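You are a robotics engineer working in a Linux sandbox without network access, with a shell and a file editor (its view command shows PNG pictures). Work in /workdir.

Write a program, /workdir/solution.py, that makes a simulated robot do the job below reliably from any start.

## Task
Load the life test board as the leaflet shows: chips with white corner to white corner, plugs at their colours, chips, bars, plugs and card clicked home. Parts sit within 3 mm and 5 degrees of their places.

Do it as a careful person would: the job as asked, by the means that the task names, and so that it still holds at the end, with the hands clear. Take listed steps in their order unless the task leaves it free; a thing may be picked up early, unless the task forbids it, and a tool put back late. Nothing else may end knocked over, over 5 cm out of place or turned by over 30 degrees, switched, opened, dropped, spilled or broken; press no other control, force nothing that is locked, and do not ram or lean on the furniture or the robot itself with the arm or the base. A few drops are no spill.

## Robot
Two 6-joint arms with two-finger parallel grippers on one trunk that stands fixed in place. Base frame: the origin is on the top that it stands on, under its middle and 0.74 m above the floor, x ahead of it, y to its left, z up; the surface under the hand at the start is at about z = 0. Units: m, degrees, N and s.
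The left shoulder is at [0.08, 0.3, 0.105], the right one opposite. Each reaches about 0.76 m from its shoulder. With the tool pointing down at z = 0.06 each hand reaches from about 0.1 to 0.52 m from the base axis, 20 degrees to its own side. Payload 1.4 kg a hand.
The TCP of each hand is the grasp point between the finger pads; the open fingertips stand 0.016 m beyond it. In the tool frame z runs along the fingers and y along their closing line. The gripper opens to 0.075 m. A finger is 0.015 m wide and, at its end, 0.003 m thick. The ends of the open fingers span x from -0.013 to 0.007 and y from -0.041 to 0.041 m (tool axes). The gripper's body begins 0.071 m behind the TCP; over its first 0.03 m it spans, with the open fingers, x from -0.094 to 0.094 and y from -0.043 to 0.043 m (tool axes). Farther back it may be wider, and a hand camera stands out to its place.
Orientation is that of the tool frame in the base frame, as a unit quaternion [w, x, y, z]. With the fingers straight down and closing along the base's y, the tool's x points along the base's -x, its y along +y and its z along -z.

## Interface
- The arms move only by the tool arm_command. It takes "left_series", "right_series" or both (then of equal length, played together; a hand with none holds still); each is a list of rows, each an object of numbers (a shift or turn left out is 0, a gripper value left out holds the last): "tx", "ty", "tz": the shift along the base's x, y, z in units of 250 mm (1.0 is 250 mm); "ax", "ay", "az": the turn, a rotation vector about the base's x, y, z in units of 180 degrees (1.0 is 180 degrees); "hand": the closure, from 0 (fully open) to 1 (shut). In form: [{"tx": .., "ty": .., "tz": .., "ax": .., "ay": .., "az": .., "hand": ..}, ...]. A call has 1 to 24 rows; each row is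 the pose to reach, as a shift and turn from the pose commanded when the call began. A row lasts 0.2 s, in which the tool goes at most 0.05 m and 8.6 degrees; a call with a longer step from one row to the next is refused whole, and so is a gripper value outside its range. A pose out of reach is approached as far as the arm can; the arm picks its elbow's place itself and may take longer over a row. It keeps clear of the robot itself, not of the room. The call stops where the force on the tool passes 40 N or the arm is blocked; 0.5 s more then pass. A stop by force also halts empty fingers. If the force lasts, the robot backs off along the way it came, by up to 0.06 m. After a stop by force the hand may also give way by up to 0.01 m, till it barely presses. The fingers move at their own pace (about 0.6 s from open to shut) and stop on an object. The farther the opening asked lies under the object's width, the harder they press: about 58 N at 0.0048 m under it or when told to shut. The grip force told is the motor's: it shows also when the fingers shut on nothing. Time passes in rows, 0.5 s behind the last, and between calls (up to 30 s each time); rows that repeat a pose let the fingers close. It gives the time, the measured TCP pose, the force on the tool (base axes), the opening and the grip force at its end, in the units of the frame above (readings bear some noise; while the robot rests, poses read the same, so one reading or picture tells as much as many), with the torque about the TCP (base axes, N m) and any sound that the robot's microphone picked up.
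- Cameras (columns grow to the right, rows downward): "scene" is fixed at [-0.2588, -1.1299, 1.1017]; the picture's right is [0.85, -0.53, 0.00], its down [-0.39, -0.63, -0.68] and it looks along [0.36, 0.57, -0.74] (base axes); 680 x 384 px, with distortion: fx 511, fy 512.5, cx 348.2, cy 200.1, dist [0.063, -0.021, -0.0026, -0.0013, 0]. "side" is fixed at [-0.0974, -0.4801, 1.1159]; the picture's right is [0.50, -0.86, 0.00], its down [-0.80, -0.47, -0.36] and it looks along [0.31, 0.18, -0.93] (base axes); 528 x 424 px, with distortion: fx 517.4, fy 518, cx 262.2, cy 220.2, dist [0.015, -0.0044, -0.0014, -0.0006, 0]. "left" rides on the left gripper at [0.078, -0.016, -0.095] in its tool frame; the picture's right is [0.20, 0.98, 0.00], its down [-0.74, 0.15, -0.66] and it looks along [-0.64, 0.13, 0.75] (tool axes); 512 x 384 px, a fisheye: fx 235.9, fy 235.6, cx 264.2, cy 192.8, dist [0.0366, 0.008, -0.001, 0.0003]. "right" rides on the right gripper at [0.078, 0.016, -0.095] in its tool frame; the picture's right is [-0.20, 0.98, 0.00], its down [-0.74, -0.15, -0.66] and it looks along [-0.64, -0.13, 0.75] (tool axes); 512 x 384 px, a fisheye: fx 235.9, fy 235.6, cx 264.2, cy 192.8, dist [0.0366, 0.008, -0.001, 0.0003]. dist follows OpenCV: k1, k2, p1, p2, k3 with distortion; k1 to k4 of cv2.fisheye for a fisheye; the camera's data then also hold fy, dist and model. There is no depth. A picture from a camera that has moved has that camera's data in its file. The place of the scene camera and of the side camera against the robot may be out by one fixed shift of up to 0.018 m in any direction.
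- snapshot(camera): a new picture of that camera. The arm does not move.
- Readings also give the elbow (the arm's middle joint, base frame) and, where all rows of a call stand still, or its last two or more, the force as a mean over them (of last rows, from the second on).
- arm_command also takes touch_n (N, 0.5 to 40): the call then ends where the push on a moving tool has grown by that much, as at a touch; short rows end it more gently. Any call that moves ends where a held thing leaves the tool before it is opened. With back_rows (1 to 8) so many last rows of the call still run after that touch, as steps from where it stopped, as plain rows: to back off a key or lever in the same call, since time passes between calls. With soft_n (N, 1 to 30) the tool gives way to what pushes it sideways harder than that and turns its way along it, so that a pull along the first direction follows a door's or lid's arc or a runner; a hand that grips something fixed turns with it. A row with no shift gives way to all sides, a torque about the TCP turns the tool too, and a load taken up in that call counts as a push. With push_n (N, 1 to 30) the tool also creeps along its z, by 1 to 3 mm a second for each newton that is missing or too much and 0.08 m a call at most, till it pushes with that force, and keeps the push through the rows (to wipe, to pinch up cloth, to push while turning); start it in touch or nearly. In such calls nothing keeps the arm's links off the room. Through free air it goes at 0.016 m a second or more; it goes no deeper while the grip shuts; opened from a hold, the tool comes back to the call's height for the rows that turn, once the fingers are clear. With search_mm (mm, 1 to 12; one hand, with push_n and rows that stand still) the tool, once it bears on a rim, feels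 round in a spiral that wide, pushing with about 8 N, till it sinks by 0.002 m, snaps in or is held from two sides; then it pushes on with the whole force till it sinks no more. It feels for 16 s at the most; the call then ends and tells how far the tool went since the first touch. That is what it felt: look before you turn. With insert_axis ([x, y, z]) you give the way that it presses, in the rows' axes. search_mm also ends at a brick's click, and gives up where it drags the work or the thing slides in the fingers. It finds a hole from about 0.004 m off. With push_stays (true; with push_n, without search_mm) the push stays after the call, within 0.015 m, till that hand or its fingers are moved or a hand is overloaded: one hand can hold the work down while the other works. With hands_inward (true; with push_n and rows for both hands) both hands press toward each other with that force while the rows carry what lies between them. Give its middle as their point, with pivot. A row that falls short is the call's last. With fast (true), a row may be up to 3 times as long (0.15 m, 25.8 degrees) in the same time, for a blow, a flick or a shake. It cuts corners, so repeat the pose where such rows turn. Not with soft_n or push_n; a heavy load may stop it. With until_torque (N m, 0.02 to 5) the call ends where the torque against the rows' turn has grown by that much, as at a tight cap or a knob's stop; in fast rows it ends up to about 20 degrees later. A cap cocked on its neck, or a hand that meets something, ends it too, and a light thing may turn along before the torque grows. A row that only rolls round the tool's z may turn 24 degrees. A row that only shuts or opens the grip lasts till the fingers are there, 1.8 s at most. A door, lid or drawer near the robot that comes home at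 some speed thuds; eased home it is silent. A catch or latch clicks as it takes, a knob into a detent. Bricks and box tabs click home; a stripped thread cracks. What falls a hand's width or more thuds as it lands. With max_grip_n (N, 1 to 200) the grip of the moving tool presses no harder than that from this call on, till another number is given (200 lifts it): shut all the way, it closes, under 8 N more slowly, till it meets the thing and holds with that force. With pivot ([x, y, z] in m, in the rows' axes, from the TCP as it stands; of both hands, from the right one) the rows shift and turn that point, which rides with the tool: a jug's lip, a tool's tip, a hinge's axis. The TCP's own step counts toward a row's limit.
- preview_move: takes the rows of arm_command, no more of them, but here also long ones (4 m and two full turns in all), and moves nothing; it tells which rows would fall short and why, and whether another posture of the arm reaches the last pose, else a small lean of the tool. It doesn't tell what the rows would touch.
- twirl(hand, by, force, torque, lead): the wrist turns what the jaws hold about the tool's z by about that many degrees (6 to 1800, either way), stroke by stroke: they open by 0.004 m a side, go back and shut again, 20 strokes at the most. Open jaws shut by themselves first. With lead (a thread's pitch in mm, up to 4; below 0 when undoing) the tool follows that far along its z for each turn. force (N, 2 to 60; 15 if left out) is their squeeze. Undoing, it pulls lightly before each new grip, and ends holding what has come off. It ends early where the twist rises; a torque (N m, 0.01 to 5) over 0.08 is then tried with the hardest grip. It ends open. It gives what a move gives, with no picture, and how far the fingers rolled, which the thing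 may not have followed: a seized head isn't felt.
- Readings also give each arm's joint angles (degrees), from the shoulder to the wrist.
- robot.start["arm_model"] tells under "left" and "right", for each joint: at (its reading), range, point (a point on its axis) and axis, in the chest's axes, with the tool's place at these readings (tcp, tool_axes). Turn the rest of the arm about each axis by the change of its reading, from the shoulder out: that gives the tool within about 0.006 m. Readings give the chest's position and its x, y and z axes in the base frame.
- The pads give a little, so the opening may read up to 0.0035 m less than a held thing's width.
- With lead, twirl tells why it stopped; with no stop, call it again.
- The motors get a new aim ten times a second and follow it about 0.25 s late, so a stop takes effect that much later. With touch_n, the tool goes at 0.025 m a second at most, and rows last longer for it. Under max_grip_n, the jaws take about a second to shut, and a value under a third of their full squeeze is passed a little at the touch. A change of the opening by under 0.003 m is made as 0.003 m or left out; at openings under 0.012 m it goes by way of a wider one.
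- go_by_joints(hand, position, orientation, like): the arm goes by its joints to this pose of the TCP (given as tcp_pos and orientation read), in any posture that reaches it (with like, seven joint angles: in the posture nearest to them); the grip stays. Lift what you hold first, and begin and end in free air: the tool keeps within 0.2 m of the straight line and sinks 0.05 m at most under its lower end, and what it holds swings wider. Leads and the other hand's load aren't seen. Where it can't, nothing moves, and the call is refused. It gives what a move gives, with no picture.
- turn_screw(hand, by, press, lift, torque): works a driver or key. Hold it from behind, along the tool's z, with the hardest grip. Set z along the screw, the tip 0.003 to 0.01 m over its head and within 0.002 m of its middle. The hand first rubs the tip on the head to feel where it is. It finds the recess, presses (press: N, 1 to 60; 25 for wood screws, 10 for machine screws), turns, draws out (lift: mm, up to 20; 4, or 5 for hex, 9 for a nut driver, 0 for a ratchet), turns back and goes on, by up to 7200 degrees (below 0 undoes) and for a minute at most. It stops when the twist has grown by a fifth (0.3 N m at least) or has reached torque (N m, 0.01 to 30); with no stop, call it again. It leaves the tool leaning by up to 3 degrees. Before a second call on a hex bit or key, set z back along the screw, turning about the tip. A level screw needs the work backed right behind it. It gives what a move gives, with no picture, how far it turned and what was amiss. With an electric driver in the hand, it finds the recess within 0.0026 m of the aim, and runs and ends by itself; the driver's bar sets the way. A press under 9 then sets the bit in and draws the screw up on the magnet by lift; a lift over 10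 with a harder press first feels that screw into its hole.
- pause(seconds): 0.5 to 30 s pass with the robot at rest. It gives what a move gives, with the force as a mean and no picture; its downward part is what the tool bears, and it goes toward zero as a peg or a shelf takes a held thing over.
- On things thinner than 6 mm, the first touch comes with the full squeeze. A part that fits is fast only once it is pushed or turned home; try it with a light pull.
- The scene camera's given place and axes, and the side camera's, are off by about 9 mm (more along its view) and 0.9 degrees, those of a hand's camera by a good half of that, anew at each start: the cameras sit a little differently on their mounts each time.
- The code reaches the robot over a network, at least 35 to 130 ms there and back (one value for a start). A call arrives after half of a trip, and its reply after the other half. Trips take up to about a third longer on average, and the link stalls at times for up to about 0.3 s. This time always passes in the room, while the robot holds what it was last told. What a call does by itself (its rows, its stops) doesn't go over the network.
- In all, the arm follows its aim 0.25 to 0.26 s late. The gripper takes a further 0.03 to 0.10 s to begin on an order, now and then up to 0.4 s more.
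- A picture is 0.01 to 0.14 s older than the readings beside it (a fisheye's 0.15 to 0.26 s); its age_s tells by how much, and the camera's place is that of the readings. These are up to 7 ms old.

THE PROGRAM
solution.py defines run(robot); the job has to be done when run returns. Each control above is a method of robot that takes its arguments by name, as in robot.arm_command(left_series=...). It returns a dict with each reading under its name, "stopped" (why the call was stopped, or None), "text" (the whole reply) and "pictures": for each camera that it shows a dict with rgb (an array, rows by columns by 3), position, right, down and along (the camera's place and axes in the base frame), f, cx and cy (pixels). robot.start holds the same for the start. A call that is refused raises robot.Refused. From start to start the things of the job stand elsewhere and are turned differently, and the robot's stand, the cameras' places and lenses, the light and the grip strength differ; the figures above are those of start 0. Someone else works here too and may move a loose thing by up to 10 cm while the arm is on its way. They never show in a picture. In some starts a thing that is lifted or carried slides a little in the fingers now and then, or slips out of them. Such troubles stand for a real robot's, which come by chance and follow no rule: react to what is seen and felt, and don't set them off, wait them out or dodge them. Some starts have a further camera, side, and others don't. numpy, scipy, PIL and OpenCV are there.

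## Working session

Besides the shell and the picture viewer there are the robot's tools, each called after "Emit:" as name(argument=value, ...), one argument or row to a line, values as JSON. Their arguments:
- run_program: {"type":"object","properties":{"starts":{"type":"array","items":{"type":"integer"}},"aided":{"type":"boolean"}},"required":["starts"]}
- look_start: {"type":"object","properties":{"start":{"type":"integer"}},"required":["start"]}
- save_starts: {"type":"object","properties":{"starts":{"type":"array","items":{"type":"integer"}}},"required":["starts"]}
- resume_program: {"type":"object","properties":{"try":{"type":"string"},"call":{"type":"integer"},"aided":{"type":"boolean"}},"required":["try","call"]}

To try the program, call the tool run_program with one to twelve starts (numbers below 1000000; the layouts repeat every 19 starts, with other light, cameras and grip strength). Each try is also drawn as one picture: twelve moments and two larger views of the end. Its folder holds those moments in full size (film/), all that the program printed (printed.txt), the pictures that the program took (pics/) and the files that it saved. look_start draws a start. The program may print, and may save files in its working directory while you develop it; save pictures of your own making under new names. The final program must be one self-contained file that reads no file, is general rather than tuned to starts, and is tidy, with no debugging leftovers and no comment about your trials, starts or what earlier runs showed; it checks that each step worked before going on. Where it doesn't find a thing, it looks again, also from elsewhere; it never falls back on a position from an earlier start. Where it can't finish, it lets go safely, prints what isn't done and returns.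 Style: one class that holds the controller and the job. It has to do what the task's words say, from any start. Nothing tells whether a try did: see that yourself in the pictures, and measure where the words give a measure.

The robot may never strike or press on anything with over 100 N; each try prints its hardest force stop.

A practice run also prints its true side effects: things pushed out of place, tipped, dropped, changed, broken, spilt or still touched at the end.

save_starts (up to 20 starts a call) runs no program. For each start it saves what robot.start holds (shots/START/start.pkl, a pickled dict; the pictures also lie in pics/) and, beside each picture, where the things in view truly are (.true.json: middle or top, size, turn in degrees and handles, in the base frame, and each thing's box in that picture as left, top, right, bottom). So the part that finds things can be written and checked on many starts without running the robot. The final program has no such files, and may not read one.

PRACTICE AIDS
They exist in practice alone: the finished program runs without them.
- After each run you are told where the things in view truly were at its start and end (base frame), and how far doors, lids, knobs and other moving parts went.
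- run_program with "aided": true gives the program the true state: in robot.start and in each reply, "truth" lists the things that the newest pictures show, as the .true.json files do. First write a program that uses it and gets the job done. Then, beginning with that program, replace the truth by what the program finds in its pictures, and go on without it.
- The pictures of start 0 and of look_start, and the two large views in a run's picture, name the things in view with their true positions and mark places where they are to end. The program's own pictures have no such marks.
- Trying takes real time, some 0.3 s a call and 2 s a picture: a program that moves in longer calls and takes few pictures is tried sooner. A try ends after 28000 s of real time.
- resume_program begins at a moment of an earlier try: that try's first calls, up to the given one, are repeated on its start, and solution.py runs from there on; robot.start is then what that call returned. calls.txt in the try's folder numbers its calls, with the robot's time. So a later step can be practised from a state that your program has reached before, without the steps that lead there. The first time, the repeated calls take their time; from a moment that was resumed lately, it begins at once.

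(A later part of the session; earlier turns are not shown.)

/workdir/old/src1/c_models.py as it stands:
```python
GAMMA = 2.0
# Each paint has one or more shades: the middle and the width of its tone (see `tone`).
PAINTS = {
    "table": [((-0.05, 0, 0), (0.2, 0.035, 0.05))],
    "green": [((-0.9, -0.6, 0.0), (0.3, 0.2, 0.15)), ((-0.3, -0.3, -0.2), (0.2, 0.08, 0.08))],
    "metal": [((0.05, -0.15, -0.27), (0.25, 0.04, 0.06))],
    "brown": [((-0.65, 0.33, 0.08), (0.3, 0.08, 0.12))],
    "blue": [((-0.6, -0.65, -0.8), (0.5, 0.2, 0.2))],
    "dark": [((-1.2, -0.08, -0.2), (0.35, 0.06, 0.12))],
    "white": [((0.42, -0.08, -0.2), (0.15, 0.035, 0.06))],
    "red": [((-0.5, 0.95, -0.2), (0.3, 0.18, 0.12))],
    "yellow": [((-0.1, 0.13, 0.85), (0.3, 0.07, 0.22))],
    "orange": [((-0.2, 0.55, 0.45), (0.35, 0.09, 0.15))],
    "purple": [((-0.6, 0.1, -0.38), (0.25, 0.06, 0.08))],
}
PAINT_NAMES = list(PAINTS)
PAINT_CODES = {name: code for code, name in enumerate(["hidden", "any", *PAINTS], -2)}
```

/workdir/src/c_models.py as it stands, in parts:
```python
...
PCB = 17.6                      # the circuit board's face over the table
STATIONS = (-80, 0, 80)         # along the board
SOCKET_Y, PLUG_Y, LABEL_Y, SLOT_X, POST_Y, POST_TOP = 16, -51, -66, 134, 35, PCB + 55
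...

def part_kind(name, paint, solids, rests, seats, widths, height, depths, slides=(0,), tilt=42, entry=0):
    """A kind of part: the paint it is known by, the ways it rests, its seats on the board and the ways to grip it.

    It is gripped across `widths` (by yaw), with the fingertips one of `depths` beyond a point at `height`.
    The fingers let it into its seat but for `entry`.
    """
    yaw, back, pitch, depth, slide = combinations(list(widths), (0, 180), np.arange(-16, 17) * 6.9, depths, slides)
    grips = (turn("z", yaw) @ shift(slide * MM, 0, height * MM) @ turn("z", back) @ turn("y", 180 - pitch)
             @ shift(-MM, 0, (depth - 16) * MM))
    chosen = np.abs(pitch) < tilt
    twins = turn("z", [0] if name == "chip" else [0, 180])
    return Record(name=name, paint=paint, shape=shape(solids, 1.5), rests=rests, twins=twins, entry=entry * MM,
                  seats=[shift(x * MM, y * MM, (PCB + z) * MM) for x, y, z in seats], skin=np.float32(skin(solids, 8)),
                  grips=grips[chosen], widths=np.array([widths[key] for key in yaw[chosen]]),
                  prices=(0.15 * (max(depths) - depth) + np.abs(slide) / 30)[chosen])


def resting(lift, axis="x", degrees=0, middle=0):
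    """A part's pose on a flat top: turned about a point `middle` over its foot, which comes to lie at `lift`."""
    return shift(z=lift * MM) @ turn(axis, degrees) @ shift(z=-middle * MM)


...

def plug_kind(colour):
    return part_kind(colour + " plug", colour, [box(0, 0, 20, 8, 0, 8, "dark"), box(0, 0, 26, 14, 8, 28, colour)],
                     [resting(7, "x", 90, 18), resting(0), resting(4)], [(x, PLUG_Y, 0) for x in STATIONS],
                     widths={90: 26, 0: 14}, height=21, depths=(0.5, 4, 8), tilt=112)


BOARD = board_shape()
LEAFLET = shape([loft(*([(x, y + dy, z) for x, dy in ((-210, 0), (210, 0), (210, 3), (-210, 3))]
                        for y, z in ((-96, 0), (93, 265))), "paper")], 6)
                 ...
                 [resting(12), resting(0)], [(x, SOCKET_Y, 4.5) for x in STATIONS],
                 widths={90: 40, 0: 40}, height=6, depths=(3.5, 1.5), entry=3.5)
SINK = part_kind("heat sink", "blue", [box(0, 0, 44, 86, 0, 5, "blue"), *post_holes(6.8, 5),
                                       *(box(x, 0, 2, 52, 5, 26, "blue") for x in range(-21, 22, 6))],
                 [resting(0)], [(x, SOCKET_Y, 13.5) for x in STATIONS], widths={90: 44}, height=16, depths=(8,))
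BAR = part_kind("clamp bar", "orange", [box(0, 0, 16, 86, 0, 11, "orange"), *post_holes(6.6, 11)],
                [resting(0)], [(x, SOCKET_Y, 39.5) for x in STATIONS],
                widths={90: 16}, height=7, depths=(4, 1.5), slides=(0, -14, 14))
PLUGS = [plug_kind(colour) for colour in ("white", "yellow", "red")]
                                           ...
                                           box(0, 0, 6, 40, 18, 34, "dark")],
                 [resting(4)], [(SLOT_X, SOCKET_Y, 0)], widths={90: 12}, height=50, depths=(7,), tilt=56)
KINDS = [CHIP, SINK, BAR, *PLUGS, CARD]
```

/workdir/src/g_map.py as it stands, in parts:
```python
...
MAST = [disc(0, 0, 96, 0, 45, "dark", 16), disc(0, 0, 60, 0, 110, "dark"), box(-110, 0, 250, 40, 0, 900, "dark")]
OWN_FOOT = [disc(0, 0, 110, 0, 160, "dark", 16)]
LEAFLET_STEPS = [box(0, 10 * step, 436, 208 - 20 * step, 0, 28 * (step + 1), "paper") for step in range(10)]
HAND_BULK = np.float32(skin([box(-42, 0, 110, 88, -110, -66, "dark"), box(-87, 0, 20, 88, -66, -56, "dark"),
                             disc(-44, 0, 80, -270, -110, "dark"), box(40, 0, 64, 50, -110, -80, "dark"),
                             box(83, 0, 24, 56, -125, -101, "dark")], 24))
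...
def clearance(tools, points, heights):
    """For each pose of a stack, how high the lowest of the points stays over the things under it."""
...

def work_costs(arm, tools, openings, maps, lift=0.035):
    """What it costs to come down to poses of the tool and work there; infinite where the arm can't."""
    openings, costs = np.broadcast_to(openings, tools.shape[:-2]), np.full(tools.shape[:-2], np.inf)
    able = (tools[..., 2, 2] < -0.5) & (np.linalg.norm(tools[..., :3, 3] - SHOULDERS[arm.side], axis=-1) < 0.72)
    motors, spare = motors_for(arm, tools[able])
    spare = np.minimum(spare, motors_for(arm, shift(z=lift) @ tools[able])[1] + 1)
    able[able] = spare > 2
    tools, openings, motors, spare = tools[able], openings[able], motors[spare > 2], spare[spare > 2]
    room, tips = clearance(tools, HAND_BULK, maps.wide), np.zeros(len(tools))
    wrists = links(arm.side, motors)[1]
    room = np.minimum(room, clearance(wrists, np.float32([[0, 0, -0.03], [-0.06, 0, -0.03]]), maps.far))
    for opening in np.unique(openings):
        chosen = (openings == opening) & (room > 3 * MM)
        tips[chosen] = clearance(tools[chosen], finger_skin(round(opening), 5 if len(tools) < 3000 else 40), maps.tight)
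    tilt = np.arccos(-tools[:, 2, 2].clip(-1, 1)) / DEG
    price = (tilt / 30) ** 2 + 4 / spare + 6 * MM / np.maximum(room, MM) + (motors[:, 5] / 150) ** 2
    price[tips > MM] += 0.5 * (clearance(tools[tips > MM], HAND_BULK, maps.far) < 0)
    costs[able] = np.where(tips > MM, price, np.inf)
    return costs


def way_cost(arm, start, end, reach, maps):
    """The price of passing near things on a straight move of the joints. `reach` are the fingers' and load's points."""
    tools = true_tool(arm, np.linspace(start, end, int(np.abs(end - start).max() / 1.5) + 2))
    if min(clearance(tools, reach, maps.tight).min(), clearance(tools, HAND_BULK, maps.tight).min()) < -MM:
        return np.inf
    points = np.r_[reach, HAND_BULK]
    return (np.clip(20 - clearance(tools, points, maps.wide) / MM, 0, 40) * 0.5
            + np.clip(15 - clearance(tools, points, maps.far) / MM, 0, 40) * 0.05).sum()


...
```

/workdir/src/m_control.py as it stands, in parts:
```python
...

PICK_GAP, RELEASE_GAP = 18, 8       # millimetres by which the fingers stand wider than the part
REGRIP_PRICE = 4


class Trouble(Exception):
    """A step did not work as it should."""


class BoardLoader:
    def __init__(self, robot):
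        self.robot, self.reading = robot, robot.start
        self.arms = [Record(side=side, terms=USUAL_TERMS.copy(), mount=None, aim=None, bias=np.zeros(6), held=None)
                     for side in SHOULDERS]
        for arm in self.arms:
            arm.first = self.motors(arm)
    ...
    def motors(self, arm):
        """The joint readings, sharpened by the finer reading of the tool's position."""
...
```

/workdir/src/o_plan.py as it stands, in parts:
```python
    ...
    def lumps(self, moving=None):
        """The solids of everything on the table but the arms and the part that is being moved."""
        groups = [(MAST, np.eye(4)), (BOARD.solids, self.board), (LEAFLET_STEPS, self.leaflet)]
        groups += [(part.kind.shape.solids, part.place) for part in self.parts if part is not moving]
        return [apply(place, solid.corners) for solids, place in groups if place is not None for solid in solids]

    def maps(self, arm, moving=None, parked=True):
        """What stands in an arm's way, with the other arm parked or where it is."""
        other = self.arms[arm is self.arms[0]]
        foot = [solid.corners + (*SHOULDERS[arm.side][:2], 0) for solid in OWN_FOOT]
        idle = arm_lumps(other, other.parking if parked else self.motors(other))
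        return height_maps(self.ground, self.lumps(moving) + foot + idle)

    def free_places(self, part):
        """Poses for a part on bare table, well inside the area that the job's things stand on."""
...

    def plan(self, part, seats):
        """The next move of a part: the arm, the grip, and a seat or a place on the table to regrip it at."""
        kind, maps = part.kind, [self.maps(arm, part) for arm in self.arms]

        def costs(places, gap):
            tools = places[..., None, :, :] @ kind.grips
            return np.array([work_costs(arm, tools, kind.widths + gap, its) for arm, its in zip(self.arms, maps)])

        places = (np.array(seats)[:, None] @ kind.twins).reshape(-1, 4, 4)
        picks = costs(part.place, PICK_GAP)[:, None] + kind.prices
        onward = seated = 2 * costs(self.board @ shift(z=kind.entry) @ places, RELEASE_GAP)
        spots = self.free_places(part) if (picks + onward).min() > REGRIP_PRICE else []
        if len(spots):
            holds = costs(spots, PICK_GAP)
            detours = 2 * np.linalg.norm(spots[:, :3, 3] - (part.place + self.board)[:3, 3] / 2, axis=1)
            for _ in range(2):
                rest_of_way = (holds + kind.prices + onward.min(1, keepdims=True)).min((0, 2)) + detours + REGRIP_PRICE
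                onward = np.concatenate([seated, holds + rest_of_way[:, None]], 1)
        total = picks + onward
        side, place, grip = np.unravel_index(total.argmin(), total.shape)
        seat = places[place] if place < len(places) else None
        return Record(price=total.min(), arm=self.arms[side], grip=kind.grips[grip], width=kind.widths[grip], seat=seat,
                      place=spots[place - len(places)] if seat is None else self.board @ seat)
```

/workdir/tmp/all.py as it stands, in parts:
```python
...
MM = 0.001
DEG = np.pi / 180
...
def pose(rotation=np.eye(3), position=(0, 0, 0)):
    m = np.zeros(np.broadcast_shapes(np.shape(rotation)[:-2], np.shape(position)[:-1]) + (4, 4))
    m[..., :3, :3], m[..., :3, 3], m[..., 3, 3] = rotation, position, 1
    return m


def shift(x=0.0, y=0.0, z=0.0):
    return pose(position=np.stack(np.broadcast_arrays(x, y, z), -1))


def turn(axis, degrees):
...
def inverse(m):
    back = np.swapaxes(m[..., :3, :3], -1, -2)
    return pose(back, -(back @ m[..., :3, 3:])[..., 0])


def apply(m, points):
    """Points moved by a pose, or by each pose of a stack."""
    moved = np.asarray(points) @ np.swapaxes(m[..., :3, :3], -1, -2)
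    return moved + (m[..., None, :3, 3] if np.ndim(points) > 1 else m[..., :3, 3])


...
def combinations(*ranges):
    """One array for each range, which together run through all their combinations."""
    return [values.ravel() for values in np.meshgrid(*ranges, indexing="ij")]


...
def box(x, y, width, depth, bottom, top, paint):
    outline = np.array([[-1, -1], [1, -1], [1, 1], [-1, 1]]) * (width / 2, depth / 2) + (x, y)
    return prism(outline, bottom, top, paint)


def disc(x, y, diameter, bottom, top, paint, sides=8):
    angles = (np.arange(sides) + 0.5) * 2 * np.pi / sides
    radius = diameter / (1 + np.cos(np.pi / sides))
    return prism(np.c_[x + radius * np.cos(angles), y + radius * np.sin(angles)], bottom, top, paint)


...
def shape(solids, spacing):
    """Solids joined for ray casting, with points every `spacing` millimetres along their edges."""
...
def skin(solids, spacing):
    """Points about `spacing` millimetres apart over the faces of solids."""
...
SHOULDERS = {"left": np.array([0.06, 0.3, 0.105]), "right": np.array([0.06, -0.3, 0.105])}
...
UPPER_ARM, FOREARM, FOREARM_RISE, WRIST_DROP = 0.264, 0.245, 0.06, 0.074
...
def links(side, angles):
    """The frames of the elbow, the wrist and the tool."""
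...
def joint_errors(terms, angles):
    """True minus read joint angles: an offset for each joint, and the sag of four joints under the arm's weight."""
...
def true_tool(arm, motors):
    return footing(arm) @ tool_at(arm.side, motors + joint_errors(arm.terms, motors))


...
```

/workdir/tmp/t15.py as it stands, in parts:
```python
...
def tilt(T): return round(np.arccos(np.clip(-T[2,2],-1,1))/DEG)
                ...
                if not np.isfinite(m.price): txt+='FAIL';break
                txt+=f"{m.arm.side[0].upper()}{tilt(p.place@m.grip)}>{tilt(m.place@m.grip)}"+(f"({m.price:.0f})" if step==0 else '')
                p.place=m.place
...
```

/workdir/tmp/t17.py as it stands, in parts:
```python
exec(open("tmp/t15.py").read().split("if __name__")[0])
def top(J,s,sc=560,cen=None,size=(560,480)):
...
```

View /workdir/tmp/v.png

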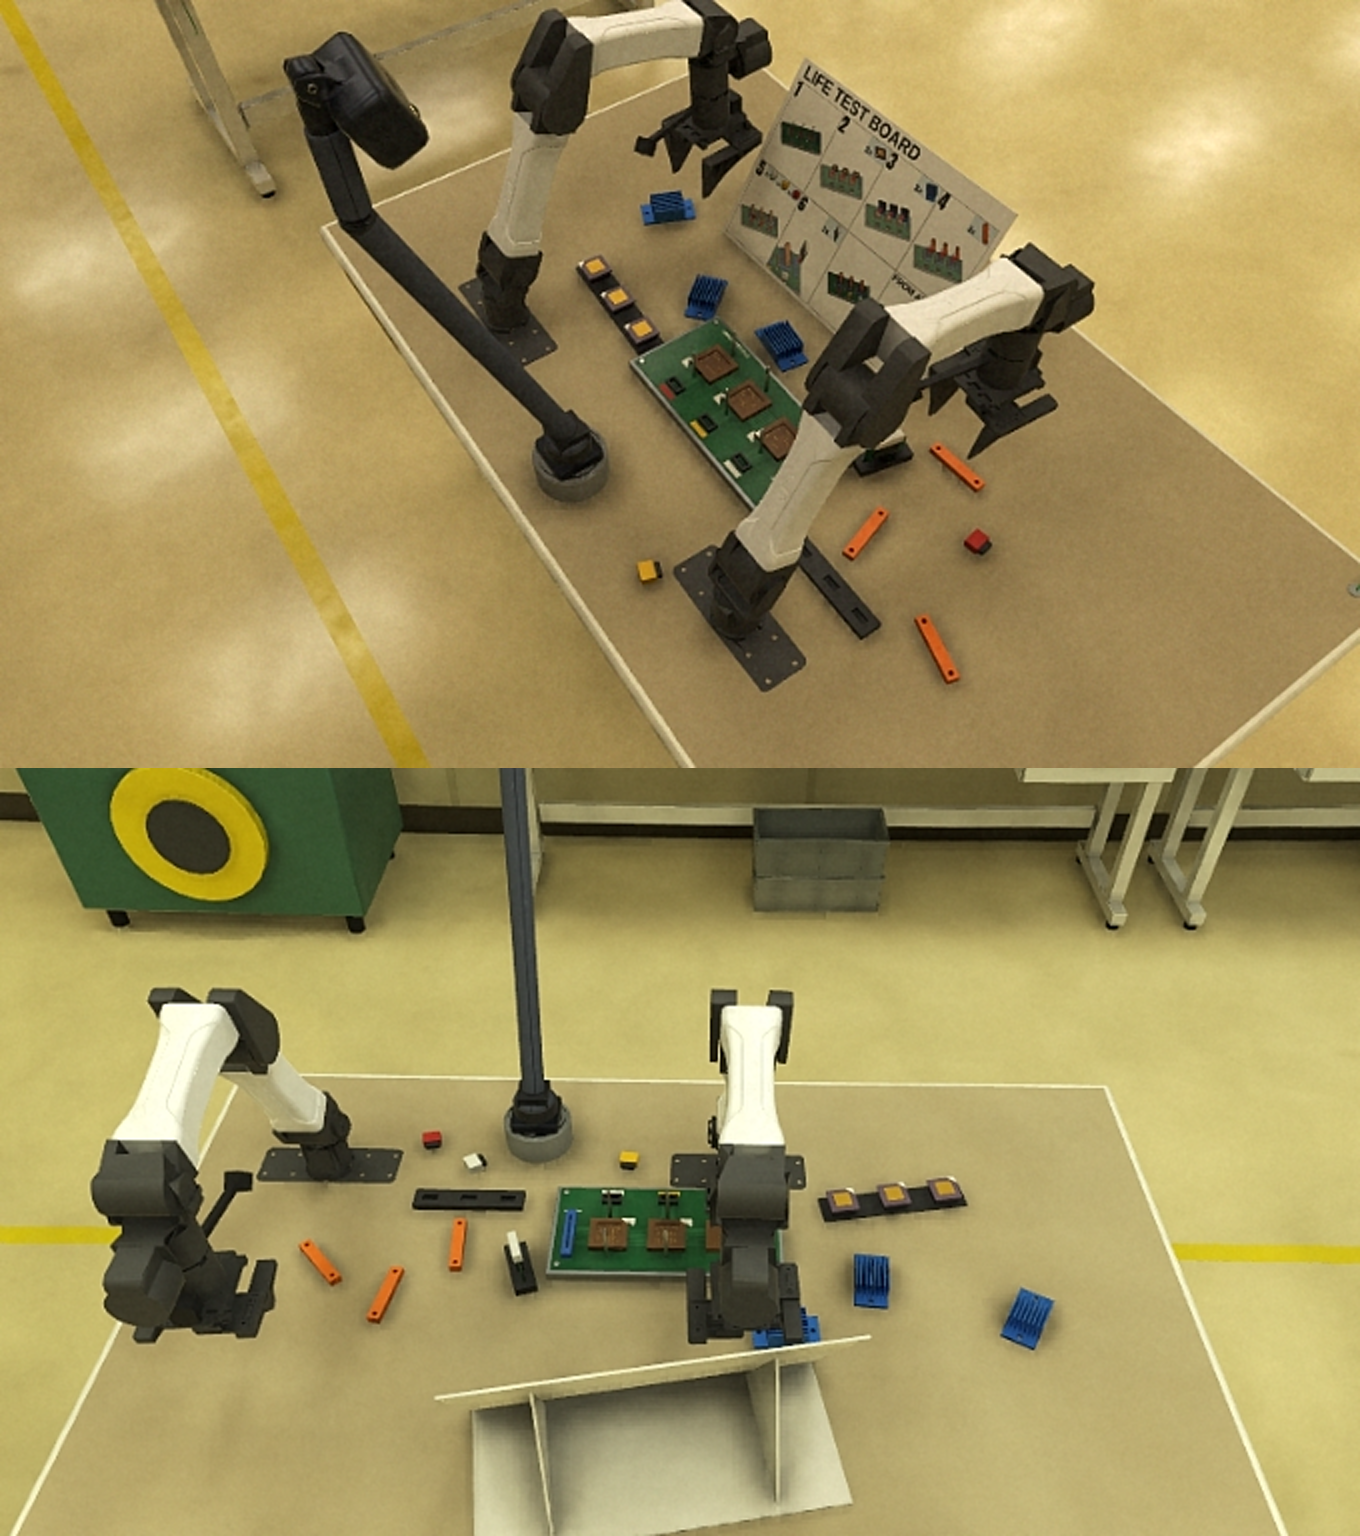

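```bash
cd /workdir && head -c 700 runs/007_start12/printed.txt; echo; python - <<'E'
import re
p='src/c_models.py';s=open(p).read()
a=s.index('def part_kind');b=s.index('def resting')
s=s[:a]+'''def grips(frame, width, depths, slides=(0,), tilt=56):
    """Poses of the tool that close along a frame's y, with the fingertips one of `depths` beyond its origin."""
    back, pitch, depth, slide = combinations((0, 180), [p for p in np.arange(-16, 17) * 6.9 if abs(p) < tilt], depths, slides)
    tools = frame @ shift(slide * MM) @ turn("z", back) @ turn("y", 180 - pitch) @ shift(-MM, 0, (depth - 16) * MM)
    return tools, np.full(len(tools), width), 0.15 * (max(depths) - depth) + np.abs(slide) / 30


def across(height):
    return shift(z=height * MM) @ turn("z", 90)


def part_kind(name, paint, solids, rests, seats, ways_to_grip, entry=0):
    """A kind of part: the paint it is known by, the ways it rests, its seats on the board and the ways to grip it.

    The fingers let it into its seat but for `entry`.
    """
    tools, widths, prices = (np.concatenate(values) for values in zip(*ways_to_grip))
    return Record(name=name, paint=paint, shape=shape(solids, 1.5), skin=np.float32(skin(solids, 8)), rests=rests,
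                  seats=[shift(x * MM, y * MM, (PCB + z) * MM) for x, y, z in seats], entry=entry * MM,
                  twins=turn("z", [0] if name == "chip" else [0, 180]), grips=tools, widths=widths, prices=prices)


'''+s[b:]
a=s.index('def plug_kind');b=s.index('BOARD = board')
s=s[:a]+'''def plug_kind(colour):
    return part_kind(colour + " plug", colour, [box(0, 0, 20, 8, 0, 8, "dark"), box(0, 0, 26, 14, 8, 28, colour)],
                     [resting(7, "x", 90, 18), resting(0), resting(4)], [(x, PLUG_Y, 0) for x in STATIONS],
                     [grips(across(21), 26, (0.5, 4, 8), tilt=112), grips(shift(z=21 * MM), 14, (0.5, 4, 8)),
                      *(grips(shift(z=14 * MM) @ turn("x", side), 28, (4,)) for side in (-90, 90))])


'''+s[b:]
s=s.replace('''                 widths={90: 40, 0: 40}, height=6, depths=(3.5, 1.5), entry=3.5)''','''                 [grips(frame, 40, (3.5, 1.5), tilt=42) for frame in (across(6), shift(z=6 * MM))], entry=3.5)''')
s=s.replace('''[resting(0)], [(x, SOCKET_Y, 13.5) for x in STATIONS], widths={90: 44}, height=16, depths=(8,))''','''[resting(0)], [(x, SOCKET_Y, 13.5) for x in STATIONS],
                 [grips(across(16), 44, (8, -3), (0, -14, 14))])''')
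s=s.replace('''                widths={90: 16}, height=7, depths=(4, 1.5), slides=(0, -14, 14))''','''                [grips(across(7), 16, (4, 1.5), (0, -14, 14, -26, 26))])''')
s=s.replace('''widths={90: 12}, height=50, depths=(7,), tilt=56)''','''[grips(across(50), 12, (7,))])''')
open(p,'w').write(s)

p='src/g_map.py';s=open(p).read()
s=s.replace('OWN_FOOT = [disc(0, 0, 110, 0, 160, "dark", 16)]\n','')
s=s.replace('''def work_costs(''','''def self_room(arm, motors):
    """How far the hand stays from its own arm's foot and upper arm."""
    angles = (motors + joint_errors(arm.terms, motors)) * (0, 1, 1, 1, 1, 1)
    elbow, _, tool = np.float32(shift(*-SHOULDERS[arm.side] - (0.02, 0, 0)) @ links(arm.side, angles))
    points, upward = apply(tool, HAND_BULK), elbow[..., :3, 3:] / UPPER_ARM
    upper_arm = np.sqrt(np.abs((points ** 2).sum(-1) - (points @ upward)[..., 0].clip(0) ** 2))
    foot = np.linalg.norm([points[..., 0] + 0.02, points[..., 1], (points[..., 2] + 0.04).clip(0)], axis=0)
    return np.minimum(upper_arm, foot).min(-1) - 0.036


def work_costs(''')
s=s.replace('''    for opening in np.unique(openings):
''','''    close = np.linalg.norm(tools[:, :2, 3] - SHOULDERS[arm.side][:2], axis=1) < 0.24
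    room[close] = np.minimum(room[close], self_room(arm, motors[close]) / 2)
    for opening in np.unique(openings):
''')
s=s.replace('''    openings, costs = np.broadcast_to(openings, tools.shape[:-2]), np.full(tools.shape[:-2], np.inf)
    able = (tools[..., 2, 2] < -0.5) & (np.linalg.norm(tools[..., :3, 3] - SHOULDERS[arm.side], axis=-1) < 0.72)
''','''    openings, costs = np.broadcast_to(openings, tools.shape[:-2]), np.full(tools.shape[:-2], np.inf)
    able = (tools[..., 2, 2] < -0.55) & (np.linalg.norm(tools[..., :3, 3] - SHOULDERS[arm.side], axis=-1) < 0.72)
''')
s=s.replace('''    tools = true_tool(arm, np.linspace(start, end, int(np.abs(end - start).max() / 1.5) + 2))
    if min(clearance(tools, reach, maps.tight).min(), clearance(tools, HAND_BULK, maps.tight).min()) < -MM:
        return np.inf
    points = np.r_[reach, HAND_BULK]
    return (np.clip(20 - clearance(tools, points, maps.wide) / MM, 0, 40) * 0.5
''','''    motors = np.linspace(start, end, int(np.abs(end - start).max() / 1.5) + 2)
    tools, points, own = true_tool(arm, motors), np.r_[reach, HAND_BULK], self_room(arm, motors)
    if min(clearance(tools, points, maps.tight).min(), own.min()) < -MM:
        return np.inf
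    return (np.clip(20 - np.minimum(clearance(tools, points, maps.wide), own / 2) / MM, 0, 40) * 0.5
''')
open(p,'w').write(s)

p='src/o_plan.py';s=open(p).read()
s=s.replace('''        foot = [solid.corners + (*SHOULDERS[arm.side][:2], 0) for solid in OWN_FOOT]
''','').replace('self.lumps(moving) + foot + idle','self.lumps(moving) + idle')
a=s.index('    def plan(')
s=s[:a]+'''    def plan(self, part, seats):
        """The next move of a part: the arm, the grip, and a seat or a place on the table to regrip it at."""
        kind, maps = part.kind, [self.maps(arm, part) for arm in self.arms]

        def costs(tools, openings):
            return np.array([work_costs(arm, tools, openings, its) for arm, its in zip(self.arms, maps)])

        starts, openings, prices = pick_poses(part)
        variants = costs(starts, openings) + prices
        picks = variants.min(1, keepdims=True)
        places = (np.array(seats)[:, None] @ kind.twins).reshape(-1, 4, 4)
        onward = seated = 2 * costs(self.board @ shift(z=kind.entry) @ places[:, None] @ kind.grips, kind.widths + RELEASE_GAP)
        spots = self.free_places(part) if (picks + onward).min() > REGRIP_PRICE else []
        if len(spots):
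            holds = costs(np.float32(spots[:, None]) @ np.float32(kind.grips), kind.widths + PICK_GAP)
            detours = 2 * np.linalg.norm(spots[:, :3, 3] - (part.place + self.board)[:3, 3] / 2, axis=1)
            for _ in range(2):
                rest_of_way = (holds + kind.prices + onward.min(1, keepdims=True)).min((0, 2)) + detours + REGRIP_PRICE
                onward = np.concatenate([seated, holds + rest_of_way[:, None]], 1)
        total = picks + onward
        side, place, grip = np.unravel_index(total.argmin(), total.shape)
        seat, variant = places[place] if place < len(places) else None, variants[side, :, grip].argmin()
        return Record(price=total.min(), arm=self.arms[side], grip=kind.grips[grip], width=kind.widths[grip], seat=seat,
                      start=inverse(part.place) @ starts[variant, grip], opening=openings[variant, grip], variant=variant,
                      place=spots[place - len(places)] if seat is None else self.board @ seat)

'''
open(p,'w').write(s)

p='src/g_map.py';s=open(p).read()
s+='''PICK_GAP, RELEASE_GAP = 18, 8       # millimetres by which the fingers stand wider than the part


def pick_poses(part):
    """The poses, openings and prices to take a part with: square on, or askew so that the fingers turn it."""
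    skews, gaps = np.array([0, 0, 15, -15, 30, -30, 45, -45])[:, None], np.array([PICK_GAP] + [10] * 7)[:, None]
    tools = part.place @ part.kind.grips
    tips = pose(position=apply(tools, np.array([MM, 0, 0.016])))
    openings = (part.kind.widths + 15 * np.abs(np.sin(skews * DEG))) / np.cos(skews * DEG) + gaps
    prices = part.kind.prices + (PICK_GAP - gaps) / 8 + np.abs(skews) / 4 + np.where(openings > 75, np.inf, 0)
    return tips @ turn("z", skews) @ inverse(tips) @ tools, openings.clip(0, 75).round(), prices


'''
open(p,'w').write(s)
p='src/m_control.py';s=open(p).read()
s=s.replace('PICK_GAP, RELEASE_GAP = 18, 8       # millimetres by which the fingers stand wider than the part\n','')
open(p,'w').write(s)
p='tmp/t15.py';s=open(p).read()
s=s.replace('{tilt(p.place@m.grip)}>','{tilt(p.place@m.grip)}{"v%d"%m.variant if m.variant else ""}>')
open(p,'w').write(s)
E
(python tmp/t15.py 2 3 5 6 8 10 > tmp/o1.txt 2>&1 &  python tmp/t15.py 11 12 13 14 15 18 > tmp/o2.txt 2>&1; wait); cat tmp/o1.txt tmp/o2.txt
```

```text
{'stopped': None, 'text': "right hand would fall short: row 13, 14, 15, 16, 17, 18, 19 (row 13: the arm would meet the robot's body; short by 0.004 m and 0.0 degrees; no clear posture reaches the last pose from here)", 'right hand would fall short': "row 13, 14, 15, 16, 17, 18, 19 (row 13: the arm would meet the robot's body; short by 0.004 m and 0.0 degrees; no clear posture reaches the last pose from here)"}
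STOP stopped in row 18 (right hand): the force on the tool changed by as much as was asked; the commanded pose now lies on the row's line, as far along as the tool got
0 0 z 0.0175 down in tool [0.009 0.003 1.   ] [0.9, -2.3, 1.5] [0.06, 0.03, 0.02]
STOP stopped in row 18 (right hand):
2 ch:R0>0(1) ch:R0>0(1) ch:R0>0(1) he:R0>0(1) he:R21>21(5) he:R14>14(3) cl:R7>7(1) cl:R7>7(2) cl:R14>14(5) wh:R49>41(11) ye:R14>14(20)R49>41R0>0 re:R49>41(14)R0>0 pa:R7>7(1) [21s]
3 ch:R0>0(1) ch:R0>0(1) ch:R0>0(1) he:R7>7(1) he:R7>7(1) he:R7>7(1) cl:R7v3>7(7) cl:R0>0(1) cl:R7v3>7(7) wh:R0>0(1) ye:R0>0(20)R49>41R0>0 re:R7>7(20)R49>41R0>0 pa:R0>0(1) [11s]
5 ch:L0>0(1) ch:L0>0(1) ch:L0>0(1) he:L7>7(3) he:L7>7(2) he:L7>7(3) cl:L14v2>14(9) cl:FAIL cl:L48v4>48(20) wh:FAIL ye:L7>7(20)R49>41L0>0 re:L42v2>42(28)L49>41L0>0 pa:L14>14(2) [24s]
6 ch:L0>0(2) ch:L0>0(2) ch:R14>14(4) he:L0>0(1) he:L7>7(2) he:R7>7(1) cl:R0>0(1) cl:R14>14(2) cl:R7>7(2) wh:R0>0(15)L49>41 ye:R49>41(14)R7>7 re:R49>41(15)R0>0 pa:R0>0(1) [16s]
8 ch:R0>0(1) ch:R0>0(1) ch:R0>0(1) he:R0>0(1) he:R7>7(2) he:R0>0(2) cl:R7>7(1) cl:R0>0(1) cl:R7v2>7(9) wh:R7>7(15)R49>41 ye:R0>0(3) re:R0>0(3) pa:R0>0(1) [9s]
10 ch:R0>0(1) ch:R0>0(1) ch:R21>21(7) he:R7>7(1) he:R7>7(1) he:R7>7(2) cl:R7>7(1) cl:R0>0(1) cl:R0>0(1) wh:R35>55(15)R0>0 ye:R35>55(14)R0>0 re:R35>55(12) pa:R0>0(1) [14s]
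11 ch:L0>0(1) ch:L0>0(1) ch:L7>7(2) he:L0>0(1) he:L0>0(2) he:L7>7(2) cl:L0>0(1) cl:L48v2>48(17) cl:L14>14(6) wh:R49>41(11) ye:L35>55(14)L0>0 re:R0>0(26)R49>41L21>21 pa:L0>0(1) [19s]
12 ch:L0>0(1) ch:L0>0(2) ch:L7>7(7)R0>0 he:L7>7(1) he:R7>7(1) he:L7>7(2) cl:R0>0(1) cl:R7>7(1) cl:R7>7(2) wh:R14>14(17)R49>41 ye:R35>55(14)R0>0 re:R7>7(18)R49>41R7>7 pa:R0>0(1) [23s]
13 ch:R14>14(3) ch:R0>0(1) ch:R0>0(4) he:L14>14(3) he:R7>7(1) he:R0>0(2) cl:R7>7(1) cl:R0>0(1) cl:R7>7(3) wh:R0>0(3) ye:R0>0(17)R42>48 re:R0>0(1) pa:R0>0(1) [6s]
14 ch:L0>0(1) ch:L0>0(1) ch:L7>7(2) he:L0>0(1) he:L0>0(1) he:L7>7(3) cl:R14>14(3) cl:L0>0(3) cl:L7>7(3) wh:R49>41(11) ye:L0>0(19)L42>48 re:R49>41(20)L21>21 pa:L7>7(1) [23s]
15 ch:L0>0(1) ch:L0>0(1) ch:L7>7(2) he:L0>0(1) he:L0>0(1) he:L7>7(3) cl:L0>0(2) cl:L7>7(2) cl:R0>0(7)L0>0 wh:L0>0(16)L49>41 ye:R7>7(18)L42>48 re:R0>0(25)R49>41L21>21 pa:L7>7(1) [37s]
18 ch:R0>0(1) ch:R0>0(1) ch:R0>0(1) he:R0v1>0(3) he:R7>7(1) he:R14>14(2) cl:R0>0(2) cl:R0>0(1) cl:R0>0(2) wh:R49>41(11) ye:R35>55(15)R0>0 re:R0>0(19)R49>41R0>0 pa:R7>7(1) [17s]
```

```bash
cd /workdir && mkdir -p bak && cp -r src bak/src_a && grep -n "def post\|for sw\|J.send\|send(" runs/009_start19/solution.py | tail; grep -rn "sound\|heard" runs/*/printed.txt | head -5; ls dev; sed -n 1,60p dev/e6.py | cut -c1-200
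```

```text
536:    def send(self, arm, aims, opening=None, stride=0.035, **options):
573:    def post(a,sw,r=.19,z=.16,pitch=0,roll=0):
577:        J.send(a,[post(a,a.aim[0])])
580:        for sw in(-100,-68,-36,-4,28,60,92):
581:            J.send(a,[post(a,s*sw,r=.16 if sw<-90 else .19)]);snap(a)
ba.py
cam0.py
crop.py
crude.py
e2.py
e3.py
e4.py
e5.py
e6.py
e7.py
e8.py
e9.py
kin.py
lib0.py
models.py
off.py
show.py
def run(robot):
    d=Dev(robot)
    R='right';L='left'
    q=lambda a: ik(a,d.pose(a))
    d.go(R,tool((.30,-.29,.14)));d.go(L,tool((.30,.29,.14)))
    out=[]
    def gbj(M):
        w=Rot.from_matrix(M[:3,:3]).as_quat()
        t=d.r['t']
        d.r=robot.go_by_joints(hand=R,position=[float(x) for x in M[:3,3]],orientation=[float(x) for x in (w[3],*w[:3])])
        d.cmd[R]=M;print('gbj',d.r['t']-t,d.r['stopped'],(ik(R,M)-q(R)).round(2))
    M=tool((.26,-.33,.09),10,0)
    gbj(M);gbj(M)
    q0=ik(R,M)
    seq=list(np.arange(0,1.5,.15))+list(np.arange(1.5,-1.5,-.15))+list(np.arange(-1.5,1.51,.15))+list(np.arange(1.5,-1.5,-.5))+list(np.arange(-1.5,1.51,.5))
    for a in seq:
        c=q0+a*np.array([.7,1,1,1,1,1]);d.play(R,[fk(R,c)]);out.append((c-q0,q(R)-q0,np.delete(d.r['right_joint angles'],2)-q0))
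    for k in range(3):
        d.r=robot.pause(seconds=2);out.append((c-q0,q(R)-q0,np.delete(d.r['right_joint angles'],2)-q0))
    for k in range(4):
        d.play(R,[fk(R,c)]);out.append((c-q0,q(R)-q0,np.delete(d.r['right_joint angles'],2)-q0))
    pickle.dump(out,open('ramp.pkl','wb'))
    for pitch in (-25,-35,-45,-55):
        a=-68;rr=.36
        p=np.array([.06+rr*np.cos(np.radians(a)),-.3+rr*np.sin(np.radians(a)),.08])
        M=tool(p,a+90,pitch,0);M2=M.copy();M2[2,3]=0.0
        if not(ok(ik(R,M)) and ok(ik(R,M2))): print('skip',pitch,ik(R,M),ik(R,M2));continue
        d.goj(R,M,hand=.65)
        d.play(R,d.line(M,M2,.004),touch_n=4)
        P=d.pose(R)
        print(pitch,'z',P[2,3].round(4),'down in tool',(-P[2,:3]).round(3),d.r['right_wrist_force'],d.r['right_ft_torque'])
        d.go(R,M)
```

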